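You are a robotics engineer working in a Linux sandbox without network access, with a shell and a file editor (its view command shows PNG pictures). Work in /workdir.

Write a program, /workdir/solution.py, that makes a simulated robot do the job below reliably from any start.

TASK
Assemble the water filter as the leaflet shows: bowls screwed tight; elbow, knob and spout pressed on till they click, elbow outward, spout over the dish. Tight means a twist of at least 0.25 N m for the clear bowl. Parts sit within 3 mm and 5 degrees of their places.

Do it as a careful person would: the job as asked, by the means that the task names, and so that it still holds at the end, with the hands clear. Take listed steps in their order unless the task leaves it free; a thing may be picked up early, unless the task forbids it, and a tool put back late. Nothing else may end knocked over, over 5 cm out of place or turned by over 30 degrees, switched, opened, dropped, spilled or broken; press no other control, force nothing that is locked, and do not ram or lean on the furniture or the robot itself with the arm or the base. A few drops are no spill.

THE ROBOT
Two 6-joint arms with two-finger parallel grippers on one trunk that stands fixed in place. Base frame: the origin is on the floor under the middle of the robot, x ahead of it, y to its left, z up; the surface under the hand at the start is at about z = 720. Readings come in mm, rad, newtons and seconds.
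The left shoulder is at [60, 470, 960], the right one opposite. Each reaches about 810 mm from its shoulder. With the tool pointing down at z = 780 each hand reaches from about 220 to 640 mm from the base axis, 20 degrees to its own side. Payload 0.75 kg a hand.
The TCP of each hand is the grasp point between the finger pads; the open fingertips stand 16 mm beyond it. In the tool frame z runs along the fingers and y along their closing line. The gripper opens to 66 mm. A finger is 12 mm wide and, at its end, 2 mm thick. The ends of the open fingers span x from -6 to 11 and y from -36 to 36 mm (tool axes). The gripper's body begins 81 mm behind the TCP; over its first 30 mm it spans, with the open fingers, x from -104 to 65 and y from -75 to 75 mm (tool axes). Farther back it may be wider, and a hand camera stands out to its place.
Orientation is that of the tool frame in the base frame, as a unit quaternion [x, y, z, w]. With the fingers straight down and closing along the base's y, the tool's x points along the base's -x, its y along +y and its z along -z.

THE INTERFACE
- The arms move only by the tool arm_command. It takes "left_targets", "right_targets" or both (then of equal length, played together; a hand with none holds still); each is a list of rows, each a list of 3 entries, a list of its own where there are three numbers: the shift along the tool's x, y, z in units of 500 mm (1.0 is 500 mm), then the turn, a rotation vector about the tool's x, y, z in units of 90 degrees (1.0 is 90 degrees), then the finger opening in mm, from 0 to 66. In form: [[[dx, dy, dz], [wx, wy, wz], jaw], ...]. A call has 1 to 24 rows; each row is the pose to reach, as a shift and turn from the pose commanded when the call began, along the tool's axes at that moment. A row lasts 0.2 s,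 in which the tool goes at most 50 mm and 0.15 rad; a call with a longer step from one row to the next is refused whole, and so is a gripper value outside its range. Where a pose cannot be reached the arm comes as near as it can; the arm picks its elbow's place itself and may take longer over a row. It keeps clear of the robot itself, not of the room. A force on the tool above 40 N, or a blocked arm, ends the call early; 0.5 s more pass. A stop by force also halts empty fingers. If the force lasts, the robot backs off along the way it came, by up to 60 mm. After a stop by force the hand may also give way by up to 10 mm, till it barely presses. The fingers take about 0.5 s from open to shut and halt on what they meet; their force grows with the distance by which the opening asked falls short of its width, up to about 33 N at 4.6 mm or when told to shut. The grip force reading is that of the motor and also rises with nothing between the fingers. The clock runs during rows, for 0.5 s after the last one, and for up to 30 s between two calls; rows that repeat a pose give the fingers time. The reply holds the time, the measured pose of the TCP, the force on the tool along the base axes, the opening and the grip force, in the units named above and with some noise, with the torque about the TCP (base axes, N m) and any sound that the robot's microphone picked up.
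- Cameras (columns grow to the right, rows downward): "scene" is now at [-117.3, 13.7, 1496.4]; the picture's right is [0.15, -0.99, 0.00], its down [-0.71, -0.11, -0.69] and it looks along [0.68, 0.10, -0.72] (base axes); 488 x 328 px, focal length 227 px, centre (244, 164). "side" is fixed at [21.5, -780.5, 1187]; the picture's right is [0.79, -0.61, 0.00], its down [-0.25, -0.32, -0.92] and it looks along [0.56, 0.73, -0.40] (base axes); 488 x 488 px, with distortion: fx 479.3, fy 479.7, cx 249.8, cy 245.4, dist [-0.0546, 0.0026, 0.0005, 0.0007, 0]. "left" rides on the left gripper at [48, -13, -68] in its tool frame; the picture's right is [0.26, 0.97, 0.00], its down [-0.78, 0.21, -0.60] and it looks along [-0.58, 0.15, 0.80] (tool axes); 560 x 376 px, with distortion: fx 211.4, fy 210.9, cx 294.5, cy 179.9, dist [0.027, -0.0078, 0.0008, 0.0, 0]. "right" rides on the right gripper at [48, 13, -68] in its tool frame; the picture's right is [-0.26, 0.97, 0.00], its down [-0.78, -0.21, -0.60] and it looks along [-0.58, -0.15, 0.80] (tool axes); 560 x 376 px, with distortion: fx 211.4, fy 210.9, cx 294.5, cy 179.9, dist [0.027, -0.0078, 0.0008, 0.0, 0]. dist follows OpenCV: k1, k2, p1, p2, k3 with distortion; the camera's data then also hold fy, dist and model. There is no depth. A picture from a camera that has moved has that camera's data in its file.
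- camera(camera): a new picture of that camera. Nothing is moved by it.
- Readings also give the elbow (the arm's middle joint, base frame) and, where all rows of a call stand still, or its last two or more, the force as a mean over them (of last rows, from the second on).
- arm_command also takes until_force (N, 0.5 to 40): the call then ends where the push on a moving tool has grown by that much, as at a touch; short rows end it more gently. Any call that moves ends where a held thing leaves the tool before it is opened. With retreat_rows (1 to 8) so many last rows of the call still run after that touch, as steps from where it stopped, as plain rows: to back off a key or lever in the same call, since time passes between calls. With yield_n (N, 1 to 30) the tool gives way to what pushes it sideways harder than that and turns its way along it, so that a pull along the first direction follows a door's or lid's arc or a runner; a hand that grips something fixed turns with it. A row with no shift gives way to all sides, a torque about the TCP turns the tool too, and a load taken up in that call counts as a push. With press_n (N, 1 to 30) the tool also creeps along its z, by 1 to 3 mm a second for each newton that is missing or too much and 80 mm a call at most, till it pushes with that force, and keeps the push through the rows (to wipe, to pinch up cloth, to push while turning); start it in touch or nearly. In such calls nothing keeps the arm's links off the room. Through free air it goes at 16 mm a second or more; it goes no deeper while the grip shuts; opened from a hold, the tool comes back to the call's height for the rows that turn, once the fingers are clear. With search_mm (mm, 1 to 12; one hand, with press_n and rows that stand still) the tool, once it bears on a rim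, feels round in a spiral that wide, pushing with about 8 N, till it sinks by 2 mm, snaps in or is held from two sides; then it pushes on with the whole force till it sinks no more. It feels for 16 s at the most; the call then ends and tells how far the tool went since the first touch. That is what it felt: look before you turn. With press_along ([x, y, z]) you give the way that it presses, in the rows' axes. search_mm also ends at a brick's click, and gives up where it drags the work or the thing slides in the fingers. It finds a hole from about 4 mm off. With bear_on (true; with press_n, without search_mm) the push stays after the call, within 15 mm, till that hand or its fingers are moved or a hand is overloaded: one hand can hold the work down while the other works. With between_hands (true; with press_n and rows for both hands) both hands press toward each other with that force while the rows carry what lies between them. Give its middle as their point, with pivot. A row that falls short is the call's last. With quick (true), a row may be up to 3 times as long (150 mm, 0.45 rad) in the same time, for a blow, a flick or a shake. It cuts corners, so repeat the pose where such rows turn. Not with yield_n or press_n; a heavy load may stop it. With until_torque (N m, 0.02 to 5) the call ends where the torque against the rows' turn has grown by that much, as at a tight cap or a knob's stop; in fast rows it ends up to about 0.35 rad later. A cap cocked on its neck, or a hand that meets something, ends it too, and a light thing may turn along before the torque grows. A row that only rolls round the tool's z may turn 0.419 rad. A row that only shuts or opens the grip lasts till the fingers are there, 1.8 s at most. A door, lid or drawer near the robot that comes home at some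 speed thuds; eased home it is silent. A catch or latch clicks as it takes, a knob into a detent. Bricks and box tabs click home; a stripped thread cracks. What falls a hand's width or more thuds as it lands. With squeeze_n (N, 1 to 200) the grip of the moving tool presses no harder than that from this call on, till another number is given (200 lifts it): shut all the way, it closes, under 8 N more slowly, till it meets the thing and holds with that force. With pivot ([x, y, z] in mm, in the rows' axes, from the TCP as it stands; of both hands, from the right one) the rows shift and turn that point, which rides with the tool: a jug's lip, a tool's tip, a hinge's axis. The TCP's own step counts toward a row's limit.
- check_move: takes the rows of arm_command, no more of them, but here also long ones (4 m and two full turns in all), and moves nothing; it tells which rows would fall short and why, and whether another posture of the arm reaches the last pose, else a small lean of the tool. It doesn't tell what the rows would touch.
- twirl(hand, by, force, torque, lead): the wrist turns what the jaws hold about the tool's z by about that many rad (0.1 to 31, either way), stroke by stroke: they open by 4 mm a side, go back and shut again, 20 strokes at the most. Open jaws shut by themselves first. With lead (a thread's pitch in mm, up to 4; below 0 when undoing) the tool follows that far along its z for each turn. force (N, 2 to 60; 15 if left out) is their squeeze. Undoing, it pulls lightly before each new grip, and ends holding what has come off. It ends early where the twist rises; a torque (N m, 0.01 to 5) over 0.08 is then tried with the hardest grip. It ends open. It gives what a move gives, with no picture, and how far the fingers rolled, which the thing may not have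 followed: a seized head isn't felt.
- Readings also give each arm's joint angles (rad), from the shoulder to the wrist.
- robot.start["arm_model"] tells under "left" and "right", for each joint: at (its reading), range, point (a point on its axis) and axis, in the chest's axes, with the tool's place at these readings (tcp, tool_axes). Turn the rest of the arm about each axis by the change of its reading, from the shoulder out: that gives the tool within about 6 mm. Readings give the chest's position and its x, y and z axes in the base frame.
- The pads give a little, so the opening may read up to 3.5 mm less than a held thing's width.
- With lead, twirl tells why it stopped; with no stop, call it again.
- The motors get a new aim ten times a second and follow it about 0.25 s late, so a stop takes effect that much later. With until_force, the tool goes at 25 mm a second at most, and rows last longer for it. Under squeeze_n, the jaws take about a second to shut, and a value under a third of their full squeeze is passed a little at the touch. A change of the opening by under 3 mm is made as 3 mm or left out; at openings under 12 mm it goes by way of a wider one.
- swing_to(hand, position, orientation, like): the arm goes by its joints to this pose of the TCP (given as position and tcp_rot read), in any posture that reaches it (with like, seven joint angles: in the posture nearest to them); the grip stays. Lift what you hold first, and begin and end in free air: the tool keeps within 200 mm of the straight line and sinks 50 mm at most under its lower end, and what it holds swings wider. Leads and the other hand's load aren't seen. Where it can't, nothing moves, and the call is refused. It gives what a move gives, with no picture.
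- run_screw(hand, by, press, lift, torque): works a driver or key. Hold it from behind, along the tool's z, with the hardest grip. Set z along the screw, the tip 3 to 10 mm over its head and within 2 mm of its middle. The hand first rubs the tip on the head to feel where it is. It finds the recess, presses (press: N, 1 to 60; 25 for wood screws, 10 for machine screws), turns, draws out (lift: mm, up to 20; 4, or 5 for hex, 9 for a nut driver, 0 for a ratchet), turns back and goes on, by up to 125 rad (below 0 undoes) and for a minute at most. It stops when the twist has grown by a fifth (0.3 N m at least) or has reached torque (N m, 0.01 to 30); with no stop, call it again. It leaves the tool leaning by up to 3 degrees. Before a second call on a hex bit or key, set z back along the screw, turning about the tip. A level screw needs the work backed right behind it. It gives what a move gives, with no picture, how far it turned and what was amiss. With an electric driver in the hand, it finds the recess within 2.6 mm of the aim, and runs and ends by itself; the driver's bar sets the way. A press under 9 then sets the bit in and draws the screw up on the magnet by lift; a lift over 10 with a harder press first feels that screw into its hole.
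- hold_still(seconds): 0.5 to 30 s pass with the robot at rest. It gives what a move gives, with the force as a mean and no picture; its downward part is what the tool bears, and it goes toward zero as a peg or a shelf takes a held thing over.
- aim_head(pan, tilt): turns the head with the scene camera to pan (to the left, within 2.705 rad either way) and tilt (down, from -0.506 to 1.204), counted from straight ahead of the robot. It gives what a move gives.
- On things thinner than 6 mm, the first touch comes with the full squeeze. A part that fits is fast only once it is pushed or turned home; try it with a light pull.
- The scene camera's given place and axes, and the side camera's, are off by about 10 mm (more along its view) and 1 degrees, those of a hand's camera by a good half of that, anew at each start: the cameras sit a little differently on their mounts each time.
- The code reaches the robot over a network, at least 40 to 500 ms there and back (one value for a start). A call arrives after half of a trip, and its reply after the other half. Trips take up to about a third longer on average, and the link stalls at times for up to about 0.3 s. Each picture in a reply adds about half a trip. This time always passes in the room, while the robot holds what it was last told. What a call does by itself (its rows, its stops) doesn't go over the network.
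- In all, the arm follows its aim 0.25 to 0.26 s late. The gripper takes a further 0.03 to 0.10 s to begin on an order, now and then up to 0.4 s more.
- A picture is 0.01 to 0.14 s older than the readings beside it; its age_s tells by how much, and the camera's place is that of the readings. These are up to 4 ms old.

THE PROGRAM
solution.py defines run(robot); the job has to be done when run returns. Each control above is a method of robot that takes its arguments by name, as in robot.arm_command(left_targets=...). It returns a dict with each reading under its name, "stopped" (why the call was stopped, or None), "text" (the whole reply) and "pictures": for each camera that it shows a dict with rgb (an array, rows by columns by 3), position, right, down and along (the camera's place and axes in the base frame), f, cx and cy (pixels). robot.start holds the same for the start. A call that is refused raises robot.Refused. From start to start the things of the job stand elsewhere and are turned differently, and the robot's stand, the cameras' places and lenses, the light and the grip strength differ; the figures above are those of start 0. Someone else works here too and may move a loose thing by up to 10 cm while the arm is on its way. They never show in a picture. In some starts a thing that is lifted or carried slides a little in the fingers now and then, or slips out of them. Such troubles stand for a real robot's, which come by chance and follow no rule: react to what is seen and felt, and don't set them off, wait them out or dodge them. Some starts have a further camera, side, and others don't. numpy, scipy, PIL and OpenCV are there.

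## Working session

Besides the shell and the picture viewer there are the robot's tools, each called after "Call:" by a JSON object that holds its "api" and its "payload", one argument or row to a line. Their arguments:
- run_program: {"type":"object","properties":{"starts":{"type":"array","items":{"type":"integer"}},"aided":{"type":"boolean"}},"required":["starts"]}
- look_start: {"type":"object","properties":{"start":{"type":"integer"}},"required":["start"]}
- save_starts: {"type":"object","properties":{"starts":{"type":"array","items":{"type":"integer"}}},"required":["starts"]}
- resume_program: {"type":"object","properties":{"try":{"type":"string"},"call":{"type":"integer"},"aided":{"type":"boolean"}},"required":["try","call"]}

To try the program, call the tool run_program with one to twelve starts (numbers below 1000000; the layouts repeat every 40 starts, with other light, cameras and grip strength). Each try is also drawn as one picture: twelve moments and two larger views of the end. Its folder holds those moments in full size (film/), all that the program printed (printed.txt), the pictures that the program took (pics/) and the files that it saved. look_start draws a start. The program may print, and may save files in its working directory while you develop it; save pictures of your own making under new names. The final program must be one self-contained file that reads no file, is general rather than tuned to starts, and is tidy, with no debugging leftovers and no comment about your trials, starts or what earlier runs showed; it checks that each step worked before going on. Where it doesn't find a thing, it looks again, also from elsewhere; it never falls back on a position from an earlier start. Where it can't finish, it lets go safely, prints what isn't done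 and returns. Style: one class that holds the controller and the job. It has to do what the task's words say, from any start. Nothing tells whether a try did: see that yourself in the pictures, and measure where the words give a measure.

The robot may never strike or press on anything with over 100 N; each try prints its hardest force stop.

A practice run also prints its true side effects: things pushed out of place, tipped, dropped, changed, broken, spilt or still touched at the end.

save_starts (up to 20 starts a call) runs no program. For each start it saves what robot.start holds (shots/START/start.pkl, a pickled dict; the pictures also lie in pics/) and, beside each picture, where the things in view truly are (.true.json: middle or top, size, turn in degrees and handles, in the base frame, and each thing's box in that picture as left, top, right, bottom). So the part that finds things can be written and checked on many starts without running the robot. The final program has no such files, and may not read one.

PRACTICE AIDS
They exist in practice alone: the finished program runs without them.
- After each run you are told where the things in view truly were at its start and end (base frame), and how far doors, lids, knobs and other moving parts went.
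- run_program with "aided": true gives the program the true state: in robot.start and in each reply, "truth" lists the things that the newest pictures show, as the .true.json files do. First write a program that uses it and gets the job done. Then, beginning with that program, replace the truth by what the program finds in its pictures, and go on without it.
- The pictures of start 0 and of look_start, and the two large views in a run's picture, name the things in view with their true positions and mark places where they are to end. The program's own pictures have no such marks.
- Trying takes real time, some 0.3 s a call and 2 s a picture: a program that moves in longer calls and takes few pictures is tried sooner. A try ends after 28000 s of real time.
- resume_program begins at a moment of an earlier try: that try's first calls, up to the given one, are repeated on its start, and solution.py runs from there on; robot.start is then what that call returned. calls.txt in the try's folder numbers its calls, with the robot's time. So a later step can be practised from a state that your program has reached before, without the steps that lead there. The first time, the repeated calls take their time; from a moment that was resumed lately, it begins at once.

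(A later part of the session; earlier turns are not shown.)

```bash
cd /workdir && cat dev/src/a_geo.py dev/src/c_models.py dev/src/d_robot.py
```

```text
"""Assembles the water filter with two soft arms and the cameras on their hands.

Lengths are in mm and angles in rad. A pose is a 4 x 4 matrix in the robot's base frame.
"""
from contextlib import suppress
from functools import lru_cache
from types import SimpleNamespace as NS

import cv2
import numpy as np
from scipy.sparse.csgraph import dijkstra
from scipy.spatial.transform import Rotation

cv2.setNumThreads(1)
X, Y, Z = np.eye(3)
TABLE = 720.0


# ---------------------------------------------------------------- geometry

def dot(a, b):
    return np.einsum('...i,...i', a, b)


def norm(v):
    return np.sqrt(dot(v, v))


def unit(v):
    v = np.asarray(v, float)
    return v / np.maximum(norm(v), 1e-9)[..., None]


def cross(a, b):
    return a[..., [1, 2, 0]] * b[..., [2, 0, 1]] - a[..., [2, 0, 1]] * b[..., [1, 2, 0]]


def shift(p):
    """The pose, or the poses, that shift by p."""
    p = np.asarray(p, float)
    T = np.tile(np.eye(4), p.shape[:-1] + (1, 1))
    T[..., :3, 3] = p
    return T


def spin(axis, angle):
    """The pose, or the poses, that turn about axis 0, 1 or 2."""
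    T = np.tile(np.eye(4), np.shape(angle) + (1, 1))
    i, j = (axis + 1) % 3, (axis + 2) % 3
    T[..., i, i] = T[..., j, j] = np.cos(angle)
    T[..., j, i] = np.sin(angle)
    T[..., i, j] = -T[..., j, i]
    return T


def frame(origin, z, x):
    """The pose with this origin and z axis whose x axis comes nearest to x."""
    z = unit(z)
    y = unit(cross(z, np.asarray(x, float)))
    T = shift(origin + 0 * y)
    T[..., :3, :3] = np.stack(np.broadcast_arrays(cross(y, z), y, z), -1)
    return T


def inv(T):
    back = shift(-np.einsum('...ji,...j', T[..., :3, :3], T[..., :3, 3]))
    back[..., :3, :3] = np.swapaxes(T[..., :3, :3], -1, -2)
    return back


def carry(T, points):
    """Points of a frame, seen from outside of it."""
    origin = T[..., :3, 3] if np.ndim(points) == 1 else T[..., None, :3, 3]
    return np.asarray(points, float) @ np.swapaxes(T[..., :3, :3], -1, -2) + origin


def twist(x):
    """The pose of a shift and a rotation vector."""
    T = shift(x[..., :3])
    T[..., :3, :3] = Rotation.from_rotvec(x[..., 3:]).as_matrix()
    return T


def untwist(T):
    return np.concatenate([T[..., :3, 3], Rotation.from_matrix(T[..., :3, :3]).as_rotvec()], -1)


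def angle(a, b):
    return np.arccos(np.clip(dot(unit(a), unit(b)), -1, 1))


def yaw_of(T):
    return np.arctan2(T[1, 0], T[0, 0])


def belief(mm, degrees, axes=np.eye(4)):
    """The information matrix of a pose that is known this well along and about some axes, given in its frame."""
    spread = np.r_[np.broadcast_to(mm, 3), np.radians(np.broadcast_to(degrees, 3))]
    J = untwist(inv(axes) @ twist(1e-4 * np.eye(6)) @ axes) * 1e4 / spread
    return J @ J.T


def mesh(*ranges):
    """All combinations of the given values, one flat array for each range."""
    return [a.ravel() for a in np.meshgrid(*ranges, indexing='ij')]


# ---------------------------------------------------------------- the arms

SIDES = dict(left=1, right=-1)
LINKS = ((2, (0, 0, 0)), (1, (59.6, 0, 300)), (1, (0, 0, 300)), (2, (0, 0, 0)), (1, (0, 0, 0)), (2, (0, 0, 199.75)))
LOW = np.array([-2.0, -1.7, 0.5, -2.9, 0.25, -2.95])
HIGH = np.array([2.0, 1.2, 2.75, 2.9, 2.12, 2.95])
# How far each joint trails its aim: by itself, for each N m of weight, and the same two against its motion.
LAG = np.array([[0, 0, 5.5, 0], [6.5, -3.6, 7, 0.8], [0, -3.2, 5.5, 0], [0, 0, 1.5, 0], [-1.5, 0, 1.5, 0], [0, 0, 3, 0]]) * 1e-3
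GIVE = np.array([5.7, 5.7, 4.5, 15, 15, 30]) * 1e-3  # How far each joint gives for each N m.
ERROR_SPREAD = np.r_[8, 8, 8, np.radians([1.5, 2, 2, 4, 4, 4]), 0.7, 0.7, 0.7, np.radians([0.3, 0.3, 0.3])]


def links(root, q):
    """The frames at the far end of each link, for joint angles q."""
    T, frames = shift(root), []
    for j, (axis, length) in enumerate(LINKS):
        T = T @ spin(axis, q[..., j]) @ shift(length)
        frames.append(T)
    return frames


def joints_for(root, T):
    """The joint angles that give the tool poses T. Out of reach, the elbow comes out straight."""
    wrist = T[..., :3, 3] - T[..., :3, 2] * LINKS[5][1][2] - root
    (offset, _, upper), lower = LINKS[1][1], LINKS[2][1][2]
    kink, upper = np.arctan2(offset, upper), np.hypot(offset, upper)
    waist = np.arctan2(wrist[..., 1], wrist[..., 0])
    bend = np.arccos(np.clip((dot(wrist, wrist) - upper ** 2 - lower ** 2) / (2 * upper * lower), -1, 1))
    shoulder = angle(wrist, Z) - np.arctan2(lower * np.sin(bend), upper + lower * np.cos(bend)) - kink
    M = spin(1, -shoulder - bend - kink) @ spin(2, -waist) @ T
    return np.stack([waist, shoulder, bend + kink, np.arctan2(M[..., 1, 2], M[..., 0, 2]),
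                     np.arccos(np.clip(M[..., 2, 2], -1, 1)), np.arctan2(M[..., 2, 1], -M[..., 2, 0])], -1)


def leverage(q, point):
    """The torque on each joint for each N that pushes up at a point of the tool."""
    frames = links(np.zeros(3), q)
    pivots = np.array([np.zeros(3)] + [T[:3, 3] for T in frames[:-1]])
    return cross(np.array([T[:3, axis] for T, (axis, _) in zip(frames, LINKS)]), carry(frames[-1], point) - pivots)[:, 2] / 1000


def lag_terms(q, trend):
    """What each joint's lag depends on: the torque of the arm's weight and which way it last went."""
    frames = links(np.zeros(3), q)
    F = [T[..., :3, 3] for T in frames]
    masses = ((0.8, F[1] / 2), (0.7, (F[1] + F[2]) / 2), (0.9, 0.45 * F[5] + 0.55 * F[2]))
    torque = np.stack([sum(dot(frames[j][..., :3, LINKS[j][0]], cross(centre - F[min(j - 1, 2) if j else 0], -9.81e-3 * mass * Z))
                           for mass, centre in masses[max(0, min(j - 1, 2)):]) for j in range(6)], -1)
    return np.stack(np.broadcast_arrays(1.0, torque, trend, trend * np.abs(torque)), -1)


def pointing(place, heading, tilt, roll=0.0):
    """A tool pose that leans by tilt from straight down toward heading, the camera behind it."""
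    return shift(place) @ spin(2, heading) @ spin(1, np.pi - tilt) @ spin(2, roll)


# ---------------------------------------------------------------- the things

NECKS = (133.7, 46.5, -40.7)
DECK, NECK_TOP, TRAY, PEG_TOP = 27.5, 42.7, 9.7, 41.4
INLET, TAP, OUTLET, SEAT = (0.2, 198.8), (-27.9, -113.9), (24.25, -114), (0, -185)
CANDLES, PRESS_FITS = ('sediment', 'carbon', 'ceramic'), ('elbow', 'knob', 'spout')
STEPS = [(name, shift([0, y, height])) for names, height in ((3 * ['ring'], DECK), (CANDLES, DECK), (3 * ['bowl'], DECK + 4))
         for name, y in zip(names, NECKS)]
STEPS += [('elbow', shift([*INLET, DECK]) @ spin(2, np.pi / 2)), ('knob', shift([*TAP, DECK])), ('dish', shift([*SEAT, TRAY])),
          ('grid', shift([*SEAT, TRAY + 19])), ('spout', shift([*OUTLET, DECK]) @ spin(2, np.arctan2(*np.subtract(SEAT, OUTLET)[::-1])))]
PITCH, TIGHT = 3.0, 0.46  # The bowls' thread, and the twist to be read at the wrist, its friction included.
HOOK = np.radians(12)  # How far a ring is tilted to hook it over its neck.
UPRIGHT = np.eye(4)
AROUND = np.radians(np.arange(0, 360, 15))
STAND_OFF, LIFT = 55.0, 40.0
REGRASP = 2.5  # The cost of setting a thing down on its way.
PAD, TIP = np.array([2.5, 0, 9]), np.array([2.7, 0, 16])
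LOOKOUTS = ((400, 120, 965, -0.5, 0), (490, 130, 1020, -0.4, 0.2), (540, 310, 1020, 0, 0.25), (550, 470, 965, -0.1, 0.1),
            (420, 500, 965, -0.1, 0), (400, 330, 965, 0.1, 0), (230, 170, 965, -0.4, 0), (250, 330, 965, -0.1, -0.1), (250, 470, 965, 0.1, 0))


def bulk(rounds=(), boxes=()):
    """The room that a thing takes: cylinders (foot, axis, length, radius, bore) and boxes (corners)."""
    rounds = [(np.array(foot, float), unit(axis), *sizes) for foot, axis, *sizes in rounds]
    balls, turn = [], np.linspace(0, 2 * np.pi, 10, endpoint=False)
    for foot, axis, length, radius, _ in rounds:
        if length > 2 * radius or radius < 6:
            heights = np.linspace(min(radius, length / 2), max(length - radius, length / 2), int(length / max(radius, 8)) + 1)
            balls += [np.r_[foot + height * axis, radius] for height in heights]
        if radius >= 6:
            rim = carry(frame(foot, axis, axis[[1, 2, 0]]), radius * np.c_[np.cos(turn), np.sin(turn), 0 * turn])
            balls += list(np.c_[np.r_[rim, rim + length * axis], np.zeros(20)])
    balls += [np.r_[corner, 0] for low, high in boxes for corner in zip(*mesh(*zip(low, high)))]
    return NS(rounds=rounds, boxes=np.reshape(boxes, (-1, 2, 3)), balls=np.array(balls))


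def distance(room, points):
    """How far points, given in a thing's frame, are outside of it."""
    beyond = []
    for foot, axis, length, radius, bore in room.rounds:
        height = (points - foot) @ axis
        out = norm(points - foot - height[..., None] * axis)
        beyond.append(np.stack([np.maximum(out - radius, bore - out) if bore else out - radius, np.maximum(-height, height - length)], -1))
    beyond += [np.maximum(low - points, points - high) for low, high in room.boxes]
    return np.min([norm(np.maximum(b, 0)) + np.minimum(b.max(-1), 0) for b in beyond], 0)


def hand_balls(side, width):
    """Balls that cover the hand at this opening, as x, y, z and radius in the tool's frame."""
    balls = [(x, y * (width / 2 + out), 16 - depth, 0.03 * depth)
             for depth in (0, 6, 13, 22, 33, 46, 62) for y in (1, -1) for x in (8 + 0.25 * depth, -3 - 0.36 * depth)
             for out in (0.1 * depth, 2.3 + min(0.435 * depth, 25))]
    balls += [(20, y * (width / 2 + out), -52, 10) for y in (1, -1) for out in (13, 19)]
    balls += [(x, y, -84, 23) for x in (-14, 8) for y in (-58, -29, 0, 29, 58)]
    balls += [(44, -10 * side, -75, 25), (-96, 0, -111, 28), (-58, 0, -116, 26), (0, 0, -125, 34), (0, 0, -165, 34), (0, 0, -205, 42)]
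    return np.array(balls)


def opening_for(width):
    return min(width + 11.5, 66.0)


def grips(point, width, tilts, headings=(0,), pad=8.0, penalty=0.0):
    """Ways to hold a thing, with a point of it between the pads, pad mm beyond the TCP."""
    heading, tilt = np.radians(mesh(headings, tilts))
    return [(T, width, penalty) for T in pointing(np.array(point, float), heading, tilt) @ shift([-2.5, 0, -pad])]


def circle(radius, height, count=8):
    turn = np.linspace(0, 2 * np.pi, count, endpoint=False)
    return np.c_[radius * np.cos(turn), radius * np.sin(turn), np.full(count, height)]


def block(xs, ys, zs):
    return np.c_[tuple(mesh(xs, ys, zs))]


def kind(form, room, probes, holds, rests, rise, mouth, symmetric=True, drop=0.0, clarity=0.4):
    """A kind of part. Its origin is where it meets its seat, and z points up from there.

    At the height rise it is clear of the seat, at mouth it begins to enter, and at drop it is let go.
    clarity is the share of its edges that has to show where it is said to be.
    """
    poses, widths, penalties = map(np.array, zip(*holds))
    return NS(form=form, room=room, probes=probes, holds=poses, widths=widths, penalties=penalties, rests=rests, rise=rise,
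              mouth=mouth, symmetric=symmetric, drop=drop, clarity=clarity, middle=room.balls[:, :3].mean(0))


def lying(height, droop=0.0, roll=0.0):
    return shift(height * Z) @ spin(1, np.radians(90 + droop)) @ spin(2, np.radians(roll))


def ring_kind():
    form = shape(tubes=[(circle(27, 2, 48)[np.arange(-1, 48)], 2.0, 'red')])
    probes = ('red', 2, circle(27, 2, 24)), ('red', -1, circle(18, 2)), ('red', -1, circle(36, 2))
    holds = grips((0, 27, 2), 4, range(-60, 61, 10), (0, 180), pad=12)
    rests = [UPRIGHT, shift(12 * Z), shift(DECK * Z), shift((DECK + 12) * Z) @ spin(1, 0.4)]
    return kind(form, bulk([((0, 0, 0), Z, 4, 29, 25)]), probes, holds, rests, 31, 15, drop=19, clarity=0.55)


def candle_kind(colour):
    form = shape([((0, 0, 0), Z, 4.5, 20.4, 0, 0.7, 'grey', 'f'), ((0, 0, 4.5), Z, 85.5, 19.8, 0, 0, colour, 's'),
                  ((0, 0, 90), Z, 4.5, 20.4, 6.4, 0.7, 'grey grey black', 'tTf')])
    holds = grips((0, 0, 78), 40, range(-90, 91, 10)) + grips((0, 0, 58), 40, range(-90, 91, 15), penalty=0.3)
    probes = ((colour, 0.7, np.r_[circle(12, 12, 4), circle(12, 36, 4), circle(12, 60, 4)]), ('grey', 0.4, circle(14, 93, 6)),
              ('table', 0.2, circle(32, 0)), (colour, -0.4, circle(34, 12)), ('grey', -0.3, circle(32, 93, 6)))
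    return kind(form, bulk([((0, 0, 0), Z, 95, 20.5, 0)]), probes, holds, [UPRIGHT, lying(20.5)], 38, 22)


def bowl_kind():
    form = shape([((0, 0, 0), Z, 16, 29, 24.6, 0.7, 'blue', 'sftFT'), ((0, 0, 16), Z, 83, 26, 25.99, 5, 'glass', 'st')])
    holds = grips((0, 0, 80), 52, range(-100, 101, 10)) + grips((0, 0, 55), 52, range(-105, 106, 15), penalty=0.3)
    holds += grips((0, 0, 32), 52, range(45, 136, 15), pad=10, penalty=1) + grips((0, 0, 8), 58, range(60, 136, 15), penalty=1)
    holds += grips((0, 0, 82), 52, range(-100, 101, 20), pad=12, penalty=1.5)
    probes = (('blue', 1, circle(27, 8, 12)), ('glass', 0.4, np.r_[circle(14, 54, 4), circle(14, 84, 4)]),
              ('blue', -0.5, np.r_[circle(40, 8), circle(14, 54, 4)]))
    room = bulk([((0, 0, 0), Z, 16, 29, 0), ((0, 0, 16), Z, 83, 26, 0)])
    return kind(form, room, probes, holds, [UPRIGHT, lying(29.5, 2)], 104, 11, drop=8, clarity=0.27)


def elbow_kind():
    form = shape([((0, 0, 0), Z, 31, 9.6, 5, 0.7, 'blue', 'sf'), ((0, 0, 24), Z, 10, 9.6, 0, 3, 'blue', 't'),
                  ((0, 0, 24.8), X, 21.2, 6.1, 0, 0, 'blue', 's'), ((21.2, 0, 24.8), X, 5.1, 7.3, 0, 0.7, 'blue', 'sft')], step=1.5)
    holds = grips((0, 0, 23), 19, range(-70, 71, 10), (0, 180))
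    for pad in (11, 13):
        holds += grips((8.3, 0, 24.8), 36, range(-120, 121, 15), (83, 90, 97, -83, -90, -97), pad, pad / 3 - 2.5)
        for turn in np.radians((85, 95, -85, -95)):
            end_to_end = grips((0, 0, 0), 34, range(-45, 46, 15), (0, 180), pad, pad / 3 - 2)
            holds += [(shift(17 * Z) @ spin(0, turn) @ T, *rest) for T, *rest in end_to_end]
    probes = (('blue', 0.6, block((-5, 5), 0, (4, 16, 29))), ('blue', 0.4, block((15, 22), 0, 25)),
              ('blue', -0.9, np.r_[block((-19, 22), 0, 4), block((-19, 36), 0, 25), block((0, 20), 0, 43), [(0, 0, -10)]]))
    return kind(form, bulk([((0, 0, 0), Z, 34, 9.6, 0), ((0, 0, 24.8), X, 26.3, 7.3, 0)]), probes, holds,
                [UPRIGHT, lying(9.6, 2, 85), lying(9.6, 2, -85)], 28, 14, symmetric=False)


def knob_kind():
    form = shape([((0, 0, 0), Z, 21, 14, 0, 1.5, 'green', 'sft')], step=2)
    probes = ('green', 1, circle(8, 18)), ('green', -0.7, circle(24, 18))
    return kind(form, bulk([((0, 0, 0), Z, 21, 14, 0)]), probes, grips((0, 0, 13), 28, range(-70, 71, 10)), [UPRIGHT], 28, 14)


def dish_kind():
    form = shape([((0, 0, 0), Z, 23.6, 28, 24.3, 0.7, 'slate slate black', 'sftT')])
    probes = ('slate', 1, np.r_[circle(22, 24, 12), circle(22, 6), circle(8, 6, 4)]), ('slate', -0.8, circle(37, 24, 12))
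    return kind(form, bulk([((0, 0, 0), Z, 24, 28, 0)]), probes, grips((0, 0, 16), 56, range(-60, 61, 10), pad=10), [UPRIGHT], 22, 6)


def grid_kind():
    form = shape([((0, 0, 5), Z, 9, 28, 0, 0.3, 'table chrome', 't')])
< truncated lines 313-442 >
...@ inv(twist(arm.errors[9:]))) - arm.errors[3:9]

    # ------------------------------------------------------------ moving

    def swing(self, arm, q):
        """Goes to q through free air and thereby learns the commanded pose anew."""
        aim = q + dot(arm.lag, lag_terms(q, 0))
        T = links(arm.root, aim)[-1]
        with suppress(self.robot.Refused):
            self.reply = self.robot.swing_to(hand=arm.name, position=T[:3, 3].tolist(),
                                             orientation=Rotation.from_matrix(T[:3, :3]).as_quat().tolist())
            arm.aim, arm.adrift = aim, False

    def bearing(self, arm):
        """Where each joint stands in its band of friction, from -1 to 1."""
        if arm.adrift:
            return arm.trend
        q = self.joints(arm)
        middle, top = (dot(arm.lag, lag_terms(q, trend)) for trend in (0, 1))
        return np.clip((arm.aim - q - middle) / np.maximum(top - middle, 1e-3), -1, 1)

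    def send(self, arm, aims, may_stop=False, **options):
        """Commands these joint angles, one row each. Tells why the arm stopped, if it was meant to feel its way."""
        self.last_arm = arm
        T = links(arm.root, np.r_[[arm.aim], aims])[-1]
        steps = untwist(inv(T[:-1]) @ T[1:])
        parts = np.maximum(norm(steps[:, :3]) / 48, norm(steps[:, 3:]) / 0.14).astype(int) + 1
        aims = np.concatenate([np.linspace(a, b, n + 1)[1:] for a, b, n in zip([arm.aim, *aims], aims, parts)])
        for first in range(0, len(aims), 24):
            batch = aims[first:first + 24]
            steps = untwist(inv(links(arm.root, arm.aim)[-1]) @ links(arm.root, batch)[-1])
            rows = [[(step[:3] / 500).tolist(), (step[3:] / (np.pi / 2)).tolist(), float(arm.jaw)] for step in steps]
            self.reply = self.robot.arm_command(**{arm.name + '_targets': rows}, **options)
            arm.aim = batch[-1]
            if 'out of reach' in self.reply['text']:
                arm.aim, arm.adrift = self.joints(arm), True
                self.swing(arm, arm.aim)
                raise OutOfReach('the arm cannot go there')
            if self.reply['stopped']:
                arm.aim, arm.adrift = self.joints(arm), True
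                if 'left the tool' in self.reply['stopped'] or not (may_stop or options):
                    raise Trouble(self.reply['stopped'])
                return self.reply['stopped']
        return None

    def follow(self, arm, path, pace=40.0, afresh=False, **options):
        """Follows a fine path of joint readings, easing in and out and making up for sag and friction.

        Afresh, the aims come from the model of the lag alone; else they go on from the last aim.
        """
        path = np.r_[[self.joints(arm)], path]
        T = links(arm.root, path)[-1]
        steps = untwist(inv(T[:-1]) @ T[1:])
        effort = np.max([norm(steps[:, :3]) / pace, norm(steps[:, 3:]) / 0.11, np.abs(np.diff(path, axis=0)).max(1) / 0.13], 0)
        effort = np.r_[0, np.cumsum(effort + 1e-9)]
        count = int(effort[-1] + 3) if effort[-1] > 0.5 else 1
        speed = np.minimum(3, np.minimum(np.arange(count + 1), count + 1 - np.arange(count + 1)))
        rows = np.stack([np.interp(np.cumsum(speed) / speed.sum() * effort[-1], effort, q) for q in path.T], 1)
        trends = [self.bearing(arm)]
        for step in np.diff(rows, axis=0):
            trends.append(np.clip(trends[-1] + step / 0.002, -1, 1))
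        terms, arm.trend = lag_terms(rows, np.array(trends)), trends[-1]
        aims = rows + dot(arm.lag, terms)
        fade = np.minimum(np.arange(count)[:, None] / 3, 1) if afresh else 0
        stopped = self.send(arm, aims[1:] + (arm.aim - aims[0]) * (1 - fade), **options)
        if afresh and count > 4 and not (stopped or arm.adrift):
            arm.lag_info += terms[-1][:, :, None] * terms[-1][:, None]
            gain = np.linalg.solve(arm.lag_info, terms[-1][..., None])[..., 0]
            arm.lag += gain * np.clip(rows[-1] - self.joints(arm), -0.01, 0.01)[:, None]
        return stopped

    def glide(self, arm, goal, pace=15.0, **options):
        """Moves the tool straight to a pose."""
        return self.follow(arm, self.line(arm, self.tool(arm), goal), pace, **options)

    def settle(self, arm, goal, point, axis, across=0.6):
        """Brings a point that rides with the tool to its place at the goal, most exactly across the axis.

        The big joints stick and slip, above all when they turn back, so small errors are left to the wrist.
        """
        weights = np.r_[np.diag([3.0, 3, 0.7]) @ frame(np.zeros(3), axis, axis[[1, 2, 0]] + 0.1)[:3, :3].T @ np.eye(3, 6),
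                        50 * np.eye(3, 6, 3)]

        def error(q):
            T = self.tool(arm, q)
            return np.concatenate([carry(goal, point) - carry(T, point), untwist(goal @ inv(T))[..., 3:]], -1)

        for attempt in range(6):
            q = self.joints(arm)
            miss, wanted = error(q), self.solve(arm, goal) - q
            free = np.abs(wanted) > np.where(wanted * self.bearing(arm) > 0, [4, 3, 6, 0, 0, 0], [8, 6, 12, 0, 0, 0]) * 1e-3
            there = norm(cross(miss[:3], axis)) < across * (1 + attempt / 5) and not free[:3].any()
            if there or norm(self.reading(arm, 'wrist_force')) > 14:
                break
            J = weights @ (miss - error(q + 1e-4 * np.eye(6))).T * 1e4 * free
            self.follow(arm, [q + 0.85 * np.linalg.solve(J.T @ J + 400 * np.eye(6), J.T @ weights @ miss)])
        miss = error(self.joints(arm))
        self.note('settled', attempt, miss * [1, 1, 1, 57, 57, 57])
        return miss

    def arrive(self, arm, goal, point, way, across=0.6):
        """Comes to a pose along a way, stopping short at first so that no joint has to turn back."""
        self.glide(arm, shift(-3.5 * way) @ goal, 8)
        return self.settle(arm, goal, point, way, across)

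    def relax(self, arm):
        """Aims at where the arm is, so that it stops pushing."""
        q = self.joints(arm)
        self.send(arm, np.tile(q + dot(arm.lag, lag_terms(q, 0)), (2, 1)))

    def press(self, arm, force, rows, aside=np.zeros(3), **options):
        """Pushes straight down with this force, moving aside meanwhile."""
        aims = joints_for(arm.root, shift(np.linspace(0 * aside, aside, rows)) @ links(arm.root, arm.aim)[-1])
        self.send(arm, aims, press_n=force, press_along=(-self.tool(arm)[2, :3]).tolist(), **options)
        arm.adrift = True

    def push_till_click(self, arm, point):
        """Pushes straight down at a point of the tool, ever harder. Tells whether something clicked.

        Each joint's aim leads by what that joint gives, so that no sideways force builds up.
        """
        start, top, lead = arm.aim, self.tool(arm)[2, 3], -GIVE * leverage(self.joints(arm), point)
        for force in (10, 18, 24, 29, 33, 35):
            more = np.clip(force - self.reading(arm, 'wrist_force')[2], 2, 10)
            stopped = self.send(arm, arm.aim + np.minimum(np.arange(1, 6) / 3, 1)[:, None] * more * lead, may_stop=True)
            clicked = any(sound in self.reply['text'] for sound in ('snap', 'click'))
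            self.note('push', force, self.reading(arm, 'wrist_force'), self.tool(arm)[:3, 3], clicked, stopped)
            if clicked or stopped or self.tool(arm)[2, 3] < top - 14:
                break
        if not stopped:
            self.send(arm, np.linspace(arm.aim, start, 4)[1:])
        return clicked

    def twist_felt(self, arm):
        """The torque against a clockwise roll of the hand."""
        return -self.reading(arm, 'moment') @ self.read_pose(arm)[:3, 2]

    def line(self, arm, start, goal):
        """The joint readings along a straight way of the tool."""
        step = untwist(inv(start) @ goal)
        count = int(max(norm(step[:3]) / 6, norm(step[3:]) / 0.04)) + 1
        return self.solve(arm, start @ twist(np.linspace(0, 1, count + 1)[1:, None] * step))

    def set_jaw(self, arm, opening, rows=1, **options):
        arm.jaw = opening
        self.send(arm, np.tile(arm.aim, (rows, 1)), **options)

    # ------------------------------------------------------------ looking

    def look(self, camera):
        """A new view from a hand or, with None, from the head."""
        name = camera.name if camera else 'scene'
        picture = self.robot.camera(camera=name)['pictures'][name]
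        if name not in self.tables:
            self.tables[name] = table_colour(picture['rgb'])
        view = make_view(picture, self.tables[name])
        if camera:
            view.arm, view.width = camera, self.reading(camera, 'width')
            view.q = joints_for(camera.root, view.pose @ inv(camera.given_mount))
            view.tool = self.tool(camera, view.q)
            view.pose = view.tool @ camera.mount
            mask_fingers(view, camera.mount, view.width)
        return view

    def calibrate_mount(self, arm):
        """Finds the camera's true place on the hand from the outlines of the fingers."""
        views = []
        for opening in (20, 42, 66):
            self.set_jaw(arm, opening, 3)
            views.append(self.look(arm))
            views[-1].free[:], views[-1].pose = 1, np.eye(4)
        forms, known, results = [finger_shape(view.width) for view in views], belief((5, 5, 10), 0.7), []
        for depth in (0, -14, 14):
            error = np.r_[0, 0, depth, 0, 0, 0.0]
            for reach in (45, 40, 30, 20, 14, 10, 6, 4, 3, 2):
                T, info, pull, hits = inv(arm.mount @ twist(error)), known, -known @ error, []
                for view, form in zip(views, forms):
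                    edges = find_edges(view, form, T, reach)
                    miss, J = misses(view, edges, T)
                    slope = J[:, :3] @ T[:3, :3].T
                    J = -np.c_[slope, cross(carry(T, edges.points), slope)]
                    weighted = J.T * edges.weight / ((1 + (2 * miss / reach) ** 2) * (0.7 + 0.15 * reach)) ** 2
                    info, pull = info + weighted @ J, pull + weighted @ miss
                    hits += list((edges.weight > 0) & (np.abs(miss) < 1))
                error += np.linalg.solve(info, pull)
            results.append((np.mean(hits), error))
        share, error = max(results, key=lambda result: result[0])
        self.note('mount', arm.name, share, error * [1, 1, 1, 100, 100, 100])
        if share > 0.6:
            arm.mount = arm.mount @ twist(error)
        return share > 0.6

    def sight_base(self, view, result):
        """Adds a sighting of the base and refits the errors of both arms and the base's place to all."""
        spread = 3 * np.linalg.inv(result.info + belief(50, 10)) + np.linalg.inv(belief(0.5, 0.12))
        self.sightings.append((view.arm.side, view.q, inv(view.arm.mount @ inv(view.pose) @ result.pose),
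                               np.linalg.cholesky(np.linalg.inv(spread)).T))
        sides, q, seen, weights = map(np.array, zip(*self.sightings))

        def residuals(x):
            base, out = shift([x[0], x[1], TABLE]) @ spin(2, x[2]), np.zeros((len(q), 6))
            for arm, errors in zip(self.arms, x[3:].reshape(2, -1)):
                own = sides == arm.side
                if own.any():
                    out[own] = untwist(seen[own] @ inv(self.tool(arm, q[own], errors)) @ base)
            return dot(weights, out[:, None])

        x = np.r_[self.base[:2, 3], yaw_of(self.base), self.arms[0].errors, self.arms[1].errors]
        known = np.diag(np.r_[0, 0, 0, ERROR_SPREAD ** -2, ERROR_SPREAD ** -2])
        for scale in (100, 5, 3):
            miss = residuals(x)
            J = np.stack([1e4 * (residuals(x + 1e-4 * e) - miss).ravel() for e in np.eye(len(x))], 1)
            weighted = J.T * np.repeat(1 / (1 + dot(miss, miss) / scale ** 2), 6)
            x = x - np.linalg.solve(weighted @ J + known, weighted @ miss.ravel() + known @ x)
        self.base = shift([x[0], x[1], TABLE]) @ spin(2, x[2])
        self.arms[0].errors, self.arms[1].errors = x[3:].reshape(2, -1)
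        view.pose = self.tool(view.arm, view.q) @ view.arm.mount
        return norm(residuals(x))

    def spot_base(self, views):
        """Roughly where the base is."""
        for _, pose in best_of(match(chart(views), BASE, UPRIGHT, np.radians(np.arange(-30, 31, 3)), 1), 1):
            return pose
        raise Trouble('the base is nowhere to be seen')

    def calibrate_arm(self, arm):
        """Looks at the base from many postures, to learn how the arm's readings err."""
        targets = carry(self.base, block(0, np.arange(-90, 91, 10) + 40 * arm.side, DECK))
        good, tour = 0, self.viewpoints(arm, targets, 14)[::-1]
        while tour and good < 10:
            self.travel(arm, tour.pop(int(np.argmin(norm(tour - self.joints(arm)))) if good else -1))
            view = self.look(arm)
            if good < 3:
                starts = [self.base @ shift([x, y, 0]) for x, y in zip(*mesh((0, -30, 30) if not good else 0, (0, -24, 24, -48, 48)))]
                result = max((fit([view], BASE.form, T, belief(15, 4), (24, 16, 10, 6, 4)) for T in starts), key=lambda r: r.count)
                result = fit([view], BASE.form, result.pose, belief(50, 10), (4, 3, 2))
            else:
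                result = fit([view], BASE.form, self.base, belief(15, 4), (14, 8, 5, 3, 2))
            self.note('view', arm.name, result.share, result.count, untwist(inv(self.base) @ result.pose) * [1, 1, 1, 57, 57, 57])
            if result.share > 0.65 and result.count > 120:
                misfit = self.sight_base(view, result)
                good += 1
        if good < 5:
            raise Trouble(f'the {arm.name} camera does not make out the base')
        self.note('errors', arm.name, arm.errors * np.repeat([1, 57, 57, 1, 57], 3), misfit, self.base[:3, 3])

    def overview(self, arm, vary=0.0):
        """Views of this arm's half of the table from high above, from varied places if asked."""
        views, arm.jaw = [], 66.0
        for x, y, z, heading, tilt in LOOKOUTS:
            change = vary * self.random.uniform((-0.04, -0.06, 0, 0, -0.1, -0.5), (0.04, 0, 0, 0, 0.1, 0.5))
            self.travel(arm, self.solve(arm, pointing([x, y * arm.side, z], heading * arm.side, tilt)) + change)
            views.append(self.look(arm))
        return views

    def calibrate(self):
        """Learns how the hands and their cameras truly lie. Returns views of the whole table."""
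        self.sightings = []
        for arm in self.arms:
            self.swing(arm, arm.home)
        self.base = self.spot_base([self.look(None)])
        self.unseen = [(UNSEEN, self.base)]
        views = []
        for arm in self.arms:
            self.calibrate_mount(arm)
            self.calibrate_arm(arm)
            views += self.overview(arm)
        for view in views:
            view.pose = self.tool(view.arm, view.q) @ view.arm.mount
        return views

    def note(self, *words, **extra):
        pass
```

```bash
cd /workdir && sed -n 150,233p dev/src/c_models.py; sed -n 1,50p dev/src/d_robot.py
```

```text
def grid_kind():
    form = shape([((0, 0, 5), Z, 9, 28, 0, 0.3, 'table chrome', 't')])
    probes = ('grey', 1, np.r_[circle(23, 13, 12), circle(10, 13, 6)]), ('grey', -0.8, circle(35, 13, 12))
    return kind(form, bulk([((0, 0, 0), Z, 14, 28, 0)]), probes, grips((0, 0, 10), 56, range(-60, 61, 10), pad=12), [UPRIGHT], 22, 5)


def either_way(*angles):
    return [sign * value for sign in (1, -1) for value in angles]


def spout_kind(on_peg=False):
    """The thin stem swings in the fingers, so the spout is set on its peg by its socket, and then turned by its top."""
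    x, z = np.array([(0, 37), (0, 130), (9, 142.5), (20, 149.5), (55, 150.5), (71, 144), (75, 131), (75.5, 111)]).T
    tube = np.c_[x, 0 * x, z]
    form = shape([((0, 0, 0), Z, 29, 9.5, 0, 0.7, 'chrome', 'sf'), ((0, 0, 28), Z, 9, 9.5, 0, 8, 'chrome', 't')],
                 tubes=[(tube, 3.85, 'chrome')])
    room = bulk([((0, 0, 0), Z, 31, 10, 0)] + [(a, b - a, norm(b - a), 4.3, 0) for a, b in zip(tube, tube[1:])])
    if on_peg:
        holds = grips((0, 0, 128), 8, range(-50, 51, 10), (0, 180), 9)
        holds += grips((0, 0, 114), 8, either_way(35, 50, 65), either_way(30, 60, 90, 120, 150), 11, 3)
        holds += grips((0, 0, 46), 8, either_way(35, 50, 65), either_way(30, 60, 90, 120, 150), 11, 8)
    else:
        holds = grips((0, 0, 18), 20, either_way(48, 54, 60, 70, 85, 100, 115), either_way(60, 75, 90, 105, 120), 10.5)
        for piece, pad, penalty in ((shift(48 * Z), 11.5, 1), (shift(80 * Z), 12.5, 1.5), (shift(115 * Z), 13, 2),
                                    (shift([37, 0, 150]) @ spin(1, np.pi / 2), 13.5, 2.5), (shift([75, 0, 122]), 13.5, 3)):
            holds += [(piece @ T, *rest) for T, *rest in grips((0, 0, 0), 8, either_way(55, 72, 90, 108, 125), either_way(78, 90, 102), pad, penalty)]
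    core = np.r_[block(0, 0, (8, 22, 45, 60, 75, 90, 105, 120)), tube[2:], [(37, 0, 152)]]
    beside = np.r_[block((-12, 12), 0, (45, 75, 105)), block(37, 0, (140, 164)), block((63, 88), 0, 120)]
    probes = ('chrome', 1, core), ('chrome', -0.8, beside)
    rests = [lying(height, droop, roll) for height, droop in ((11, 2.5), (11, -2), (17, 5), (10.5, -9)) for roll in (90, -90)]
    return kind(form, room, probes, holds, rests, 28, 14, symmetric=False, clarity=0.36)


def base_kind():
    necks = [((0, y, DECK), Z, NECK_TOP - DECK, 24.5, 21.05) for y in NECKS]
    spigots = [((0, y, DECK), Z, 22.1, 5.9, 0) for y in NECKS]
    pegs = [((*place, DECK), Z, PEG_TOP - DECK, radius, 0) for place, radius in ((INLET, 4.8), (TAP, 3.9), (OUTLET, 6.4))]
    seat = ((*SEAT, TRAY), Z, 6.3, 32, 28.8)
    body, tray = ((-49.9, -141.5, 0), (49.9, 223.5, DECK)), ((-37.8, -223.5, 0), (37.8, -138.5, TRAY))
    form = shape([(*r, 0, 'white white shade', 'T') for r in necks + [seat]] + [(*r, 0, 'shade white', 't') for r in spigots]
                 + [(*r, 0.7, colour, 'st') for r, colour in zip(pegs, ('blue', 'brass', 'shade'))],
                 [(*body, 4.75, 'white'), (*tray, 1, 'white')])
    return NS(form=form, room=bulk(necks + spigots + pegs + [seat], [body, tray]), middle=np.zeros(3))


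def fixture(form, room, probes, rest=UPRIGHT):
    return NS(form=form, room=room, probes=probes, rests=[rest], symmetric=False, middle=room.balls[:, :3].mean(0))


def rack_kind():
    plate = (-30.5, -124, 0), (30.5, 124, 4)
    probes = (('wood', 0.7, block((-24, 24), np.linspace(-117, 117, 9), 4)), ('wood', 0.7, block((-24, 0, 24), (-117, 117), 4)),
              ('wood', -0.8, np.r_[block((-39, 39), (-100, 0, 100), 4), block((-15, 15), (-133, 133), 4)]))
    return fixture(shape(boxes=[(*plate, 0.5, 'wood')]), bulk(boxes=[plate] + [((x - 4, -120, 0), (x + 4, 120, 12)) for x in (-13.5, 13.5)]), probes)


def stand_kind():
    plate, post = ((-29, -90, 0), (29, 90, 7)), ((-14, -78, 0), Z, 114)
    probes = (('wood', 0.6, block((-22, 22), np.linspace(-82, 82, 6), 4)), ('wood', 0.4, block(-14, -78, (36, 60, 84, 102))),
              ('wood', -0.8, np.r_[block((-38, 38), (-60, 0, 60), 4), block((-15, 15), (-99, 99), 4)]))
    room = bulk([(*post, 10, 0), ((8, -5, 0), Z, 21, 6.5, 0), ((8, 54, 0), Z, 21, 4.5, 0)], [plate])
    return fixture(shape([(*post, 9, 0, 1, 'wood', 'st')], [(*plate, 0.5, 'wood')]), room, probes)


def leaflet_kind():
    lines = [(-205 * Y, 205 * Y, -Z, 80, 'grey')] + [(210 * out + 5 * Z, 210 * out + 120 * Z, out, 30, 'grey') for out in (Y, -Y)]
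    probes = (('grey', 1, block(0, np.linspace(-200, 200, 11), (13, 40, 101))), ('table', 0.5, block(-9, np.linspace(-200, 200, 11), -4)),
              ('table', 0.5, block(0, (-221, 221), (13, 40))))
    return fixture(shape(lines=lines), bulk(boxes=[((-4, -214, 0), (100, 214, 301))]), probes, spin(1, np.radians(27)))


KINDS = dict(leaflet=leaflet_kind(), stand=stand_kind(), rack=rack_kind(),
             ring=ring_kind(), sediment=candle_kind('grey'), carbon=candle_kind('black'), ceramic=candle_kind('orange'),
             bowl=bowl_kind(), elbow=elbow_kind(), knob=knob_kind(), dish=dish_kind(), grid=grid_kind(), spout=spout_kind())
ON_PEG = dict(KINDS, spout=spout_kind(on_peg=True))
BASE = base_kind()
BASE.probes = (('white', 1.0, block((-36, 36), np.linspace(-130, 210, 12), DECK)), ('white', 0.2, block((-20, 20), (-170, -205), TRAY)),
               ('table', 0.4, block((-90, 68), np.linspace(-130, 210, 8), DECK)), ('table', 0.3, block((-30, 0, 30), (-250, 244), DECK)))
ON_STAND = shift([8, -5, 7]) @ spin(2, np.arctan2(-73, -22))
UNSEEN = bulk(boxes=[((-500, -900, 0), (500, 900, 170)), ((150, -300, 0), (500, 300, 275))])
BODY = bulk(boxes=[((-400, -700, 750), (158, 700, 835))])
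# The robot keeps these balls round its hand off its body.
BODY_GUARD = np.array([(x, side * y, z, radius) for side in (1, -1)
                       for x, y, z, radius in ((0, 25, -9, 53), (-48, 36, -40, 41), (-2, 29, -87, 76), (-107, 31, -101, 35))])


class Trouble(Exception):
    """A step did not work out."""


class OutOfReach(Trouble):
    """The arm came only as near as it could."""


class FilterAssembly:
    """The controller of the two arms and the job that they do."""

    def __init__(self, robot):
        self.robot, self.reply = robot, robot.start
        self.arms = [self.new_arm(name, side) for name, side in SIDES.items()]
        self.tables, self.sightings, self.base, self.things, self.unseen = {}, [], None, [], []
        self.table = self.last_arm = None
        self.random = np.random.default_rng(0)

    def new_arm(self, name, side):
        arm = NS(name=name, side=side, root=np.array([60, 470 * side, 960.0]), errors=np.zeros(15), jaw=66.0, load=None,
                 home=np.array([0.15 * side, -0.25, 1.95, 0, 1.35, 0]), adrift=True, trend=np.zeros(6),
                 lag=LAG.copy(), lag_info=np.tile(np.diag([1, 10, 4, 100.0]), (6, 1, 1)))
        arm.mount = arm.given_mount = inv(self.read_pose(arm)) @ camera_pose(self.reply['pictures'][name])
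        arm.aim = self.joints(arm)
        return arm

    # ------------------------------------------------------------ where the arms are

    def reading(self, arm, name):
        return np.array(self.reply[f'{arm.name}_{name}'], float)

    def read_pose(self, arm):
        return twist(np.r_[self.reading(arm, 'position'), Rotation.from_quat(self.reading(arm, 'tcp_rot')).as_rotvec()])

    def joints(self, arm):
        """The joint readings, from the tool's pose, which is read more finely than they are."""
        return joints_for(arm.root, self.read_pose(arm))

    def tool(self, arm, q=None, errors=None):
        """Where the tool truly is at these joint readings, or now."""
        q, errors = self.joints(arm) if q is None else q, arm.errors if errors is None else errors
        return links(arm.root + errors[:3], q + errors[3:9])[-1] @ twist(errors[9:])

    def solve(self, arm, T):
        """The joint readings that truly give the tool poses T."""
        return joints_for(arm.root + arm.errors[:3], T @ inv(twist(arm.errors[9:]))) - arm.errors[3:9]

    # ------------------------------------------------------------ moving
```

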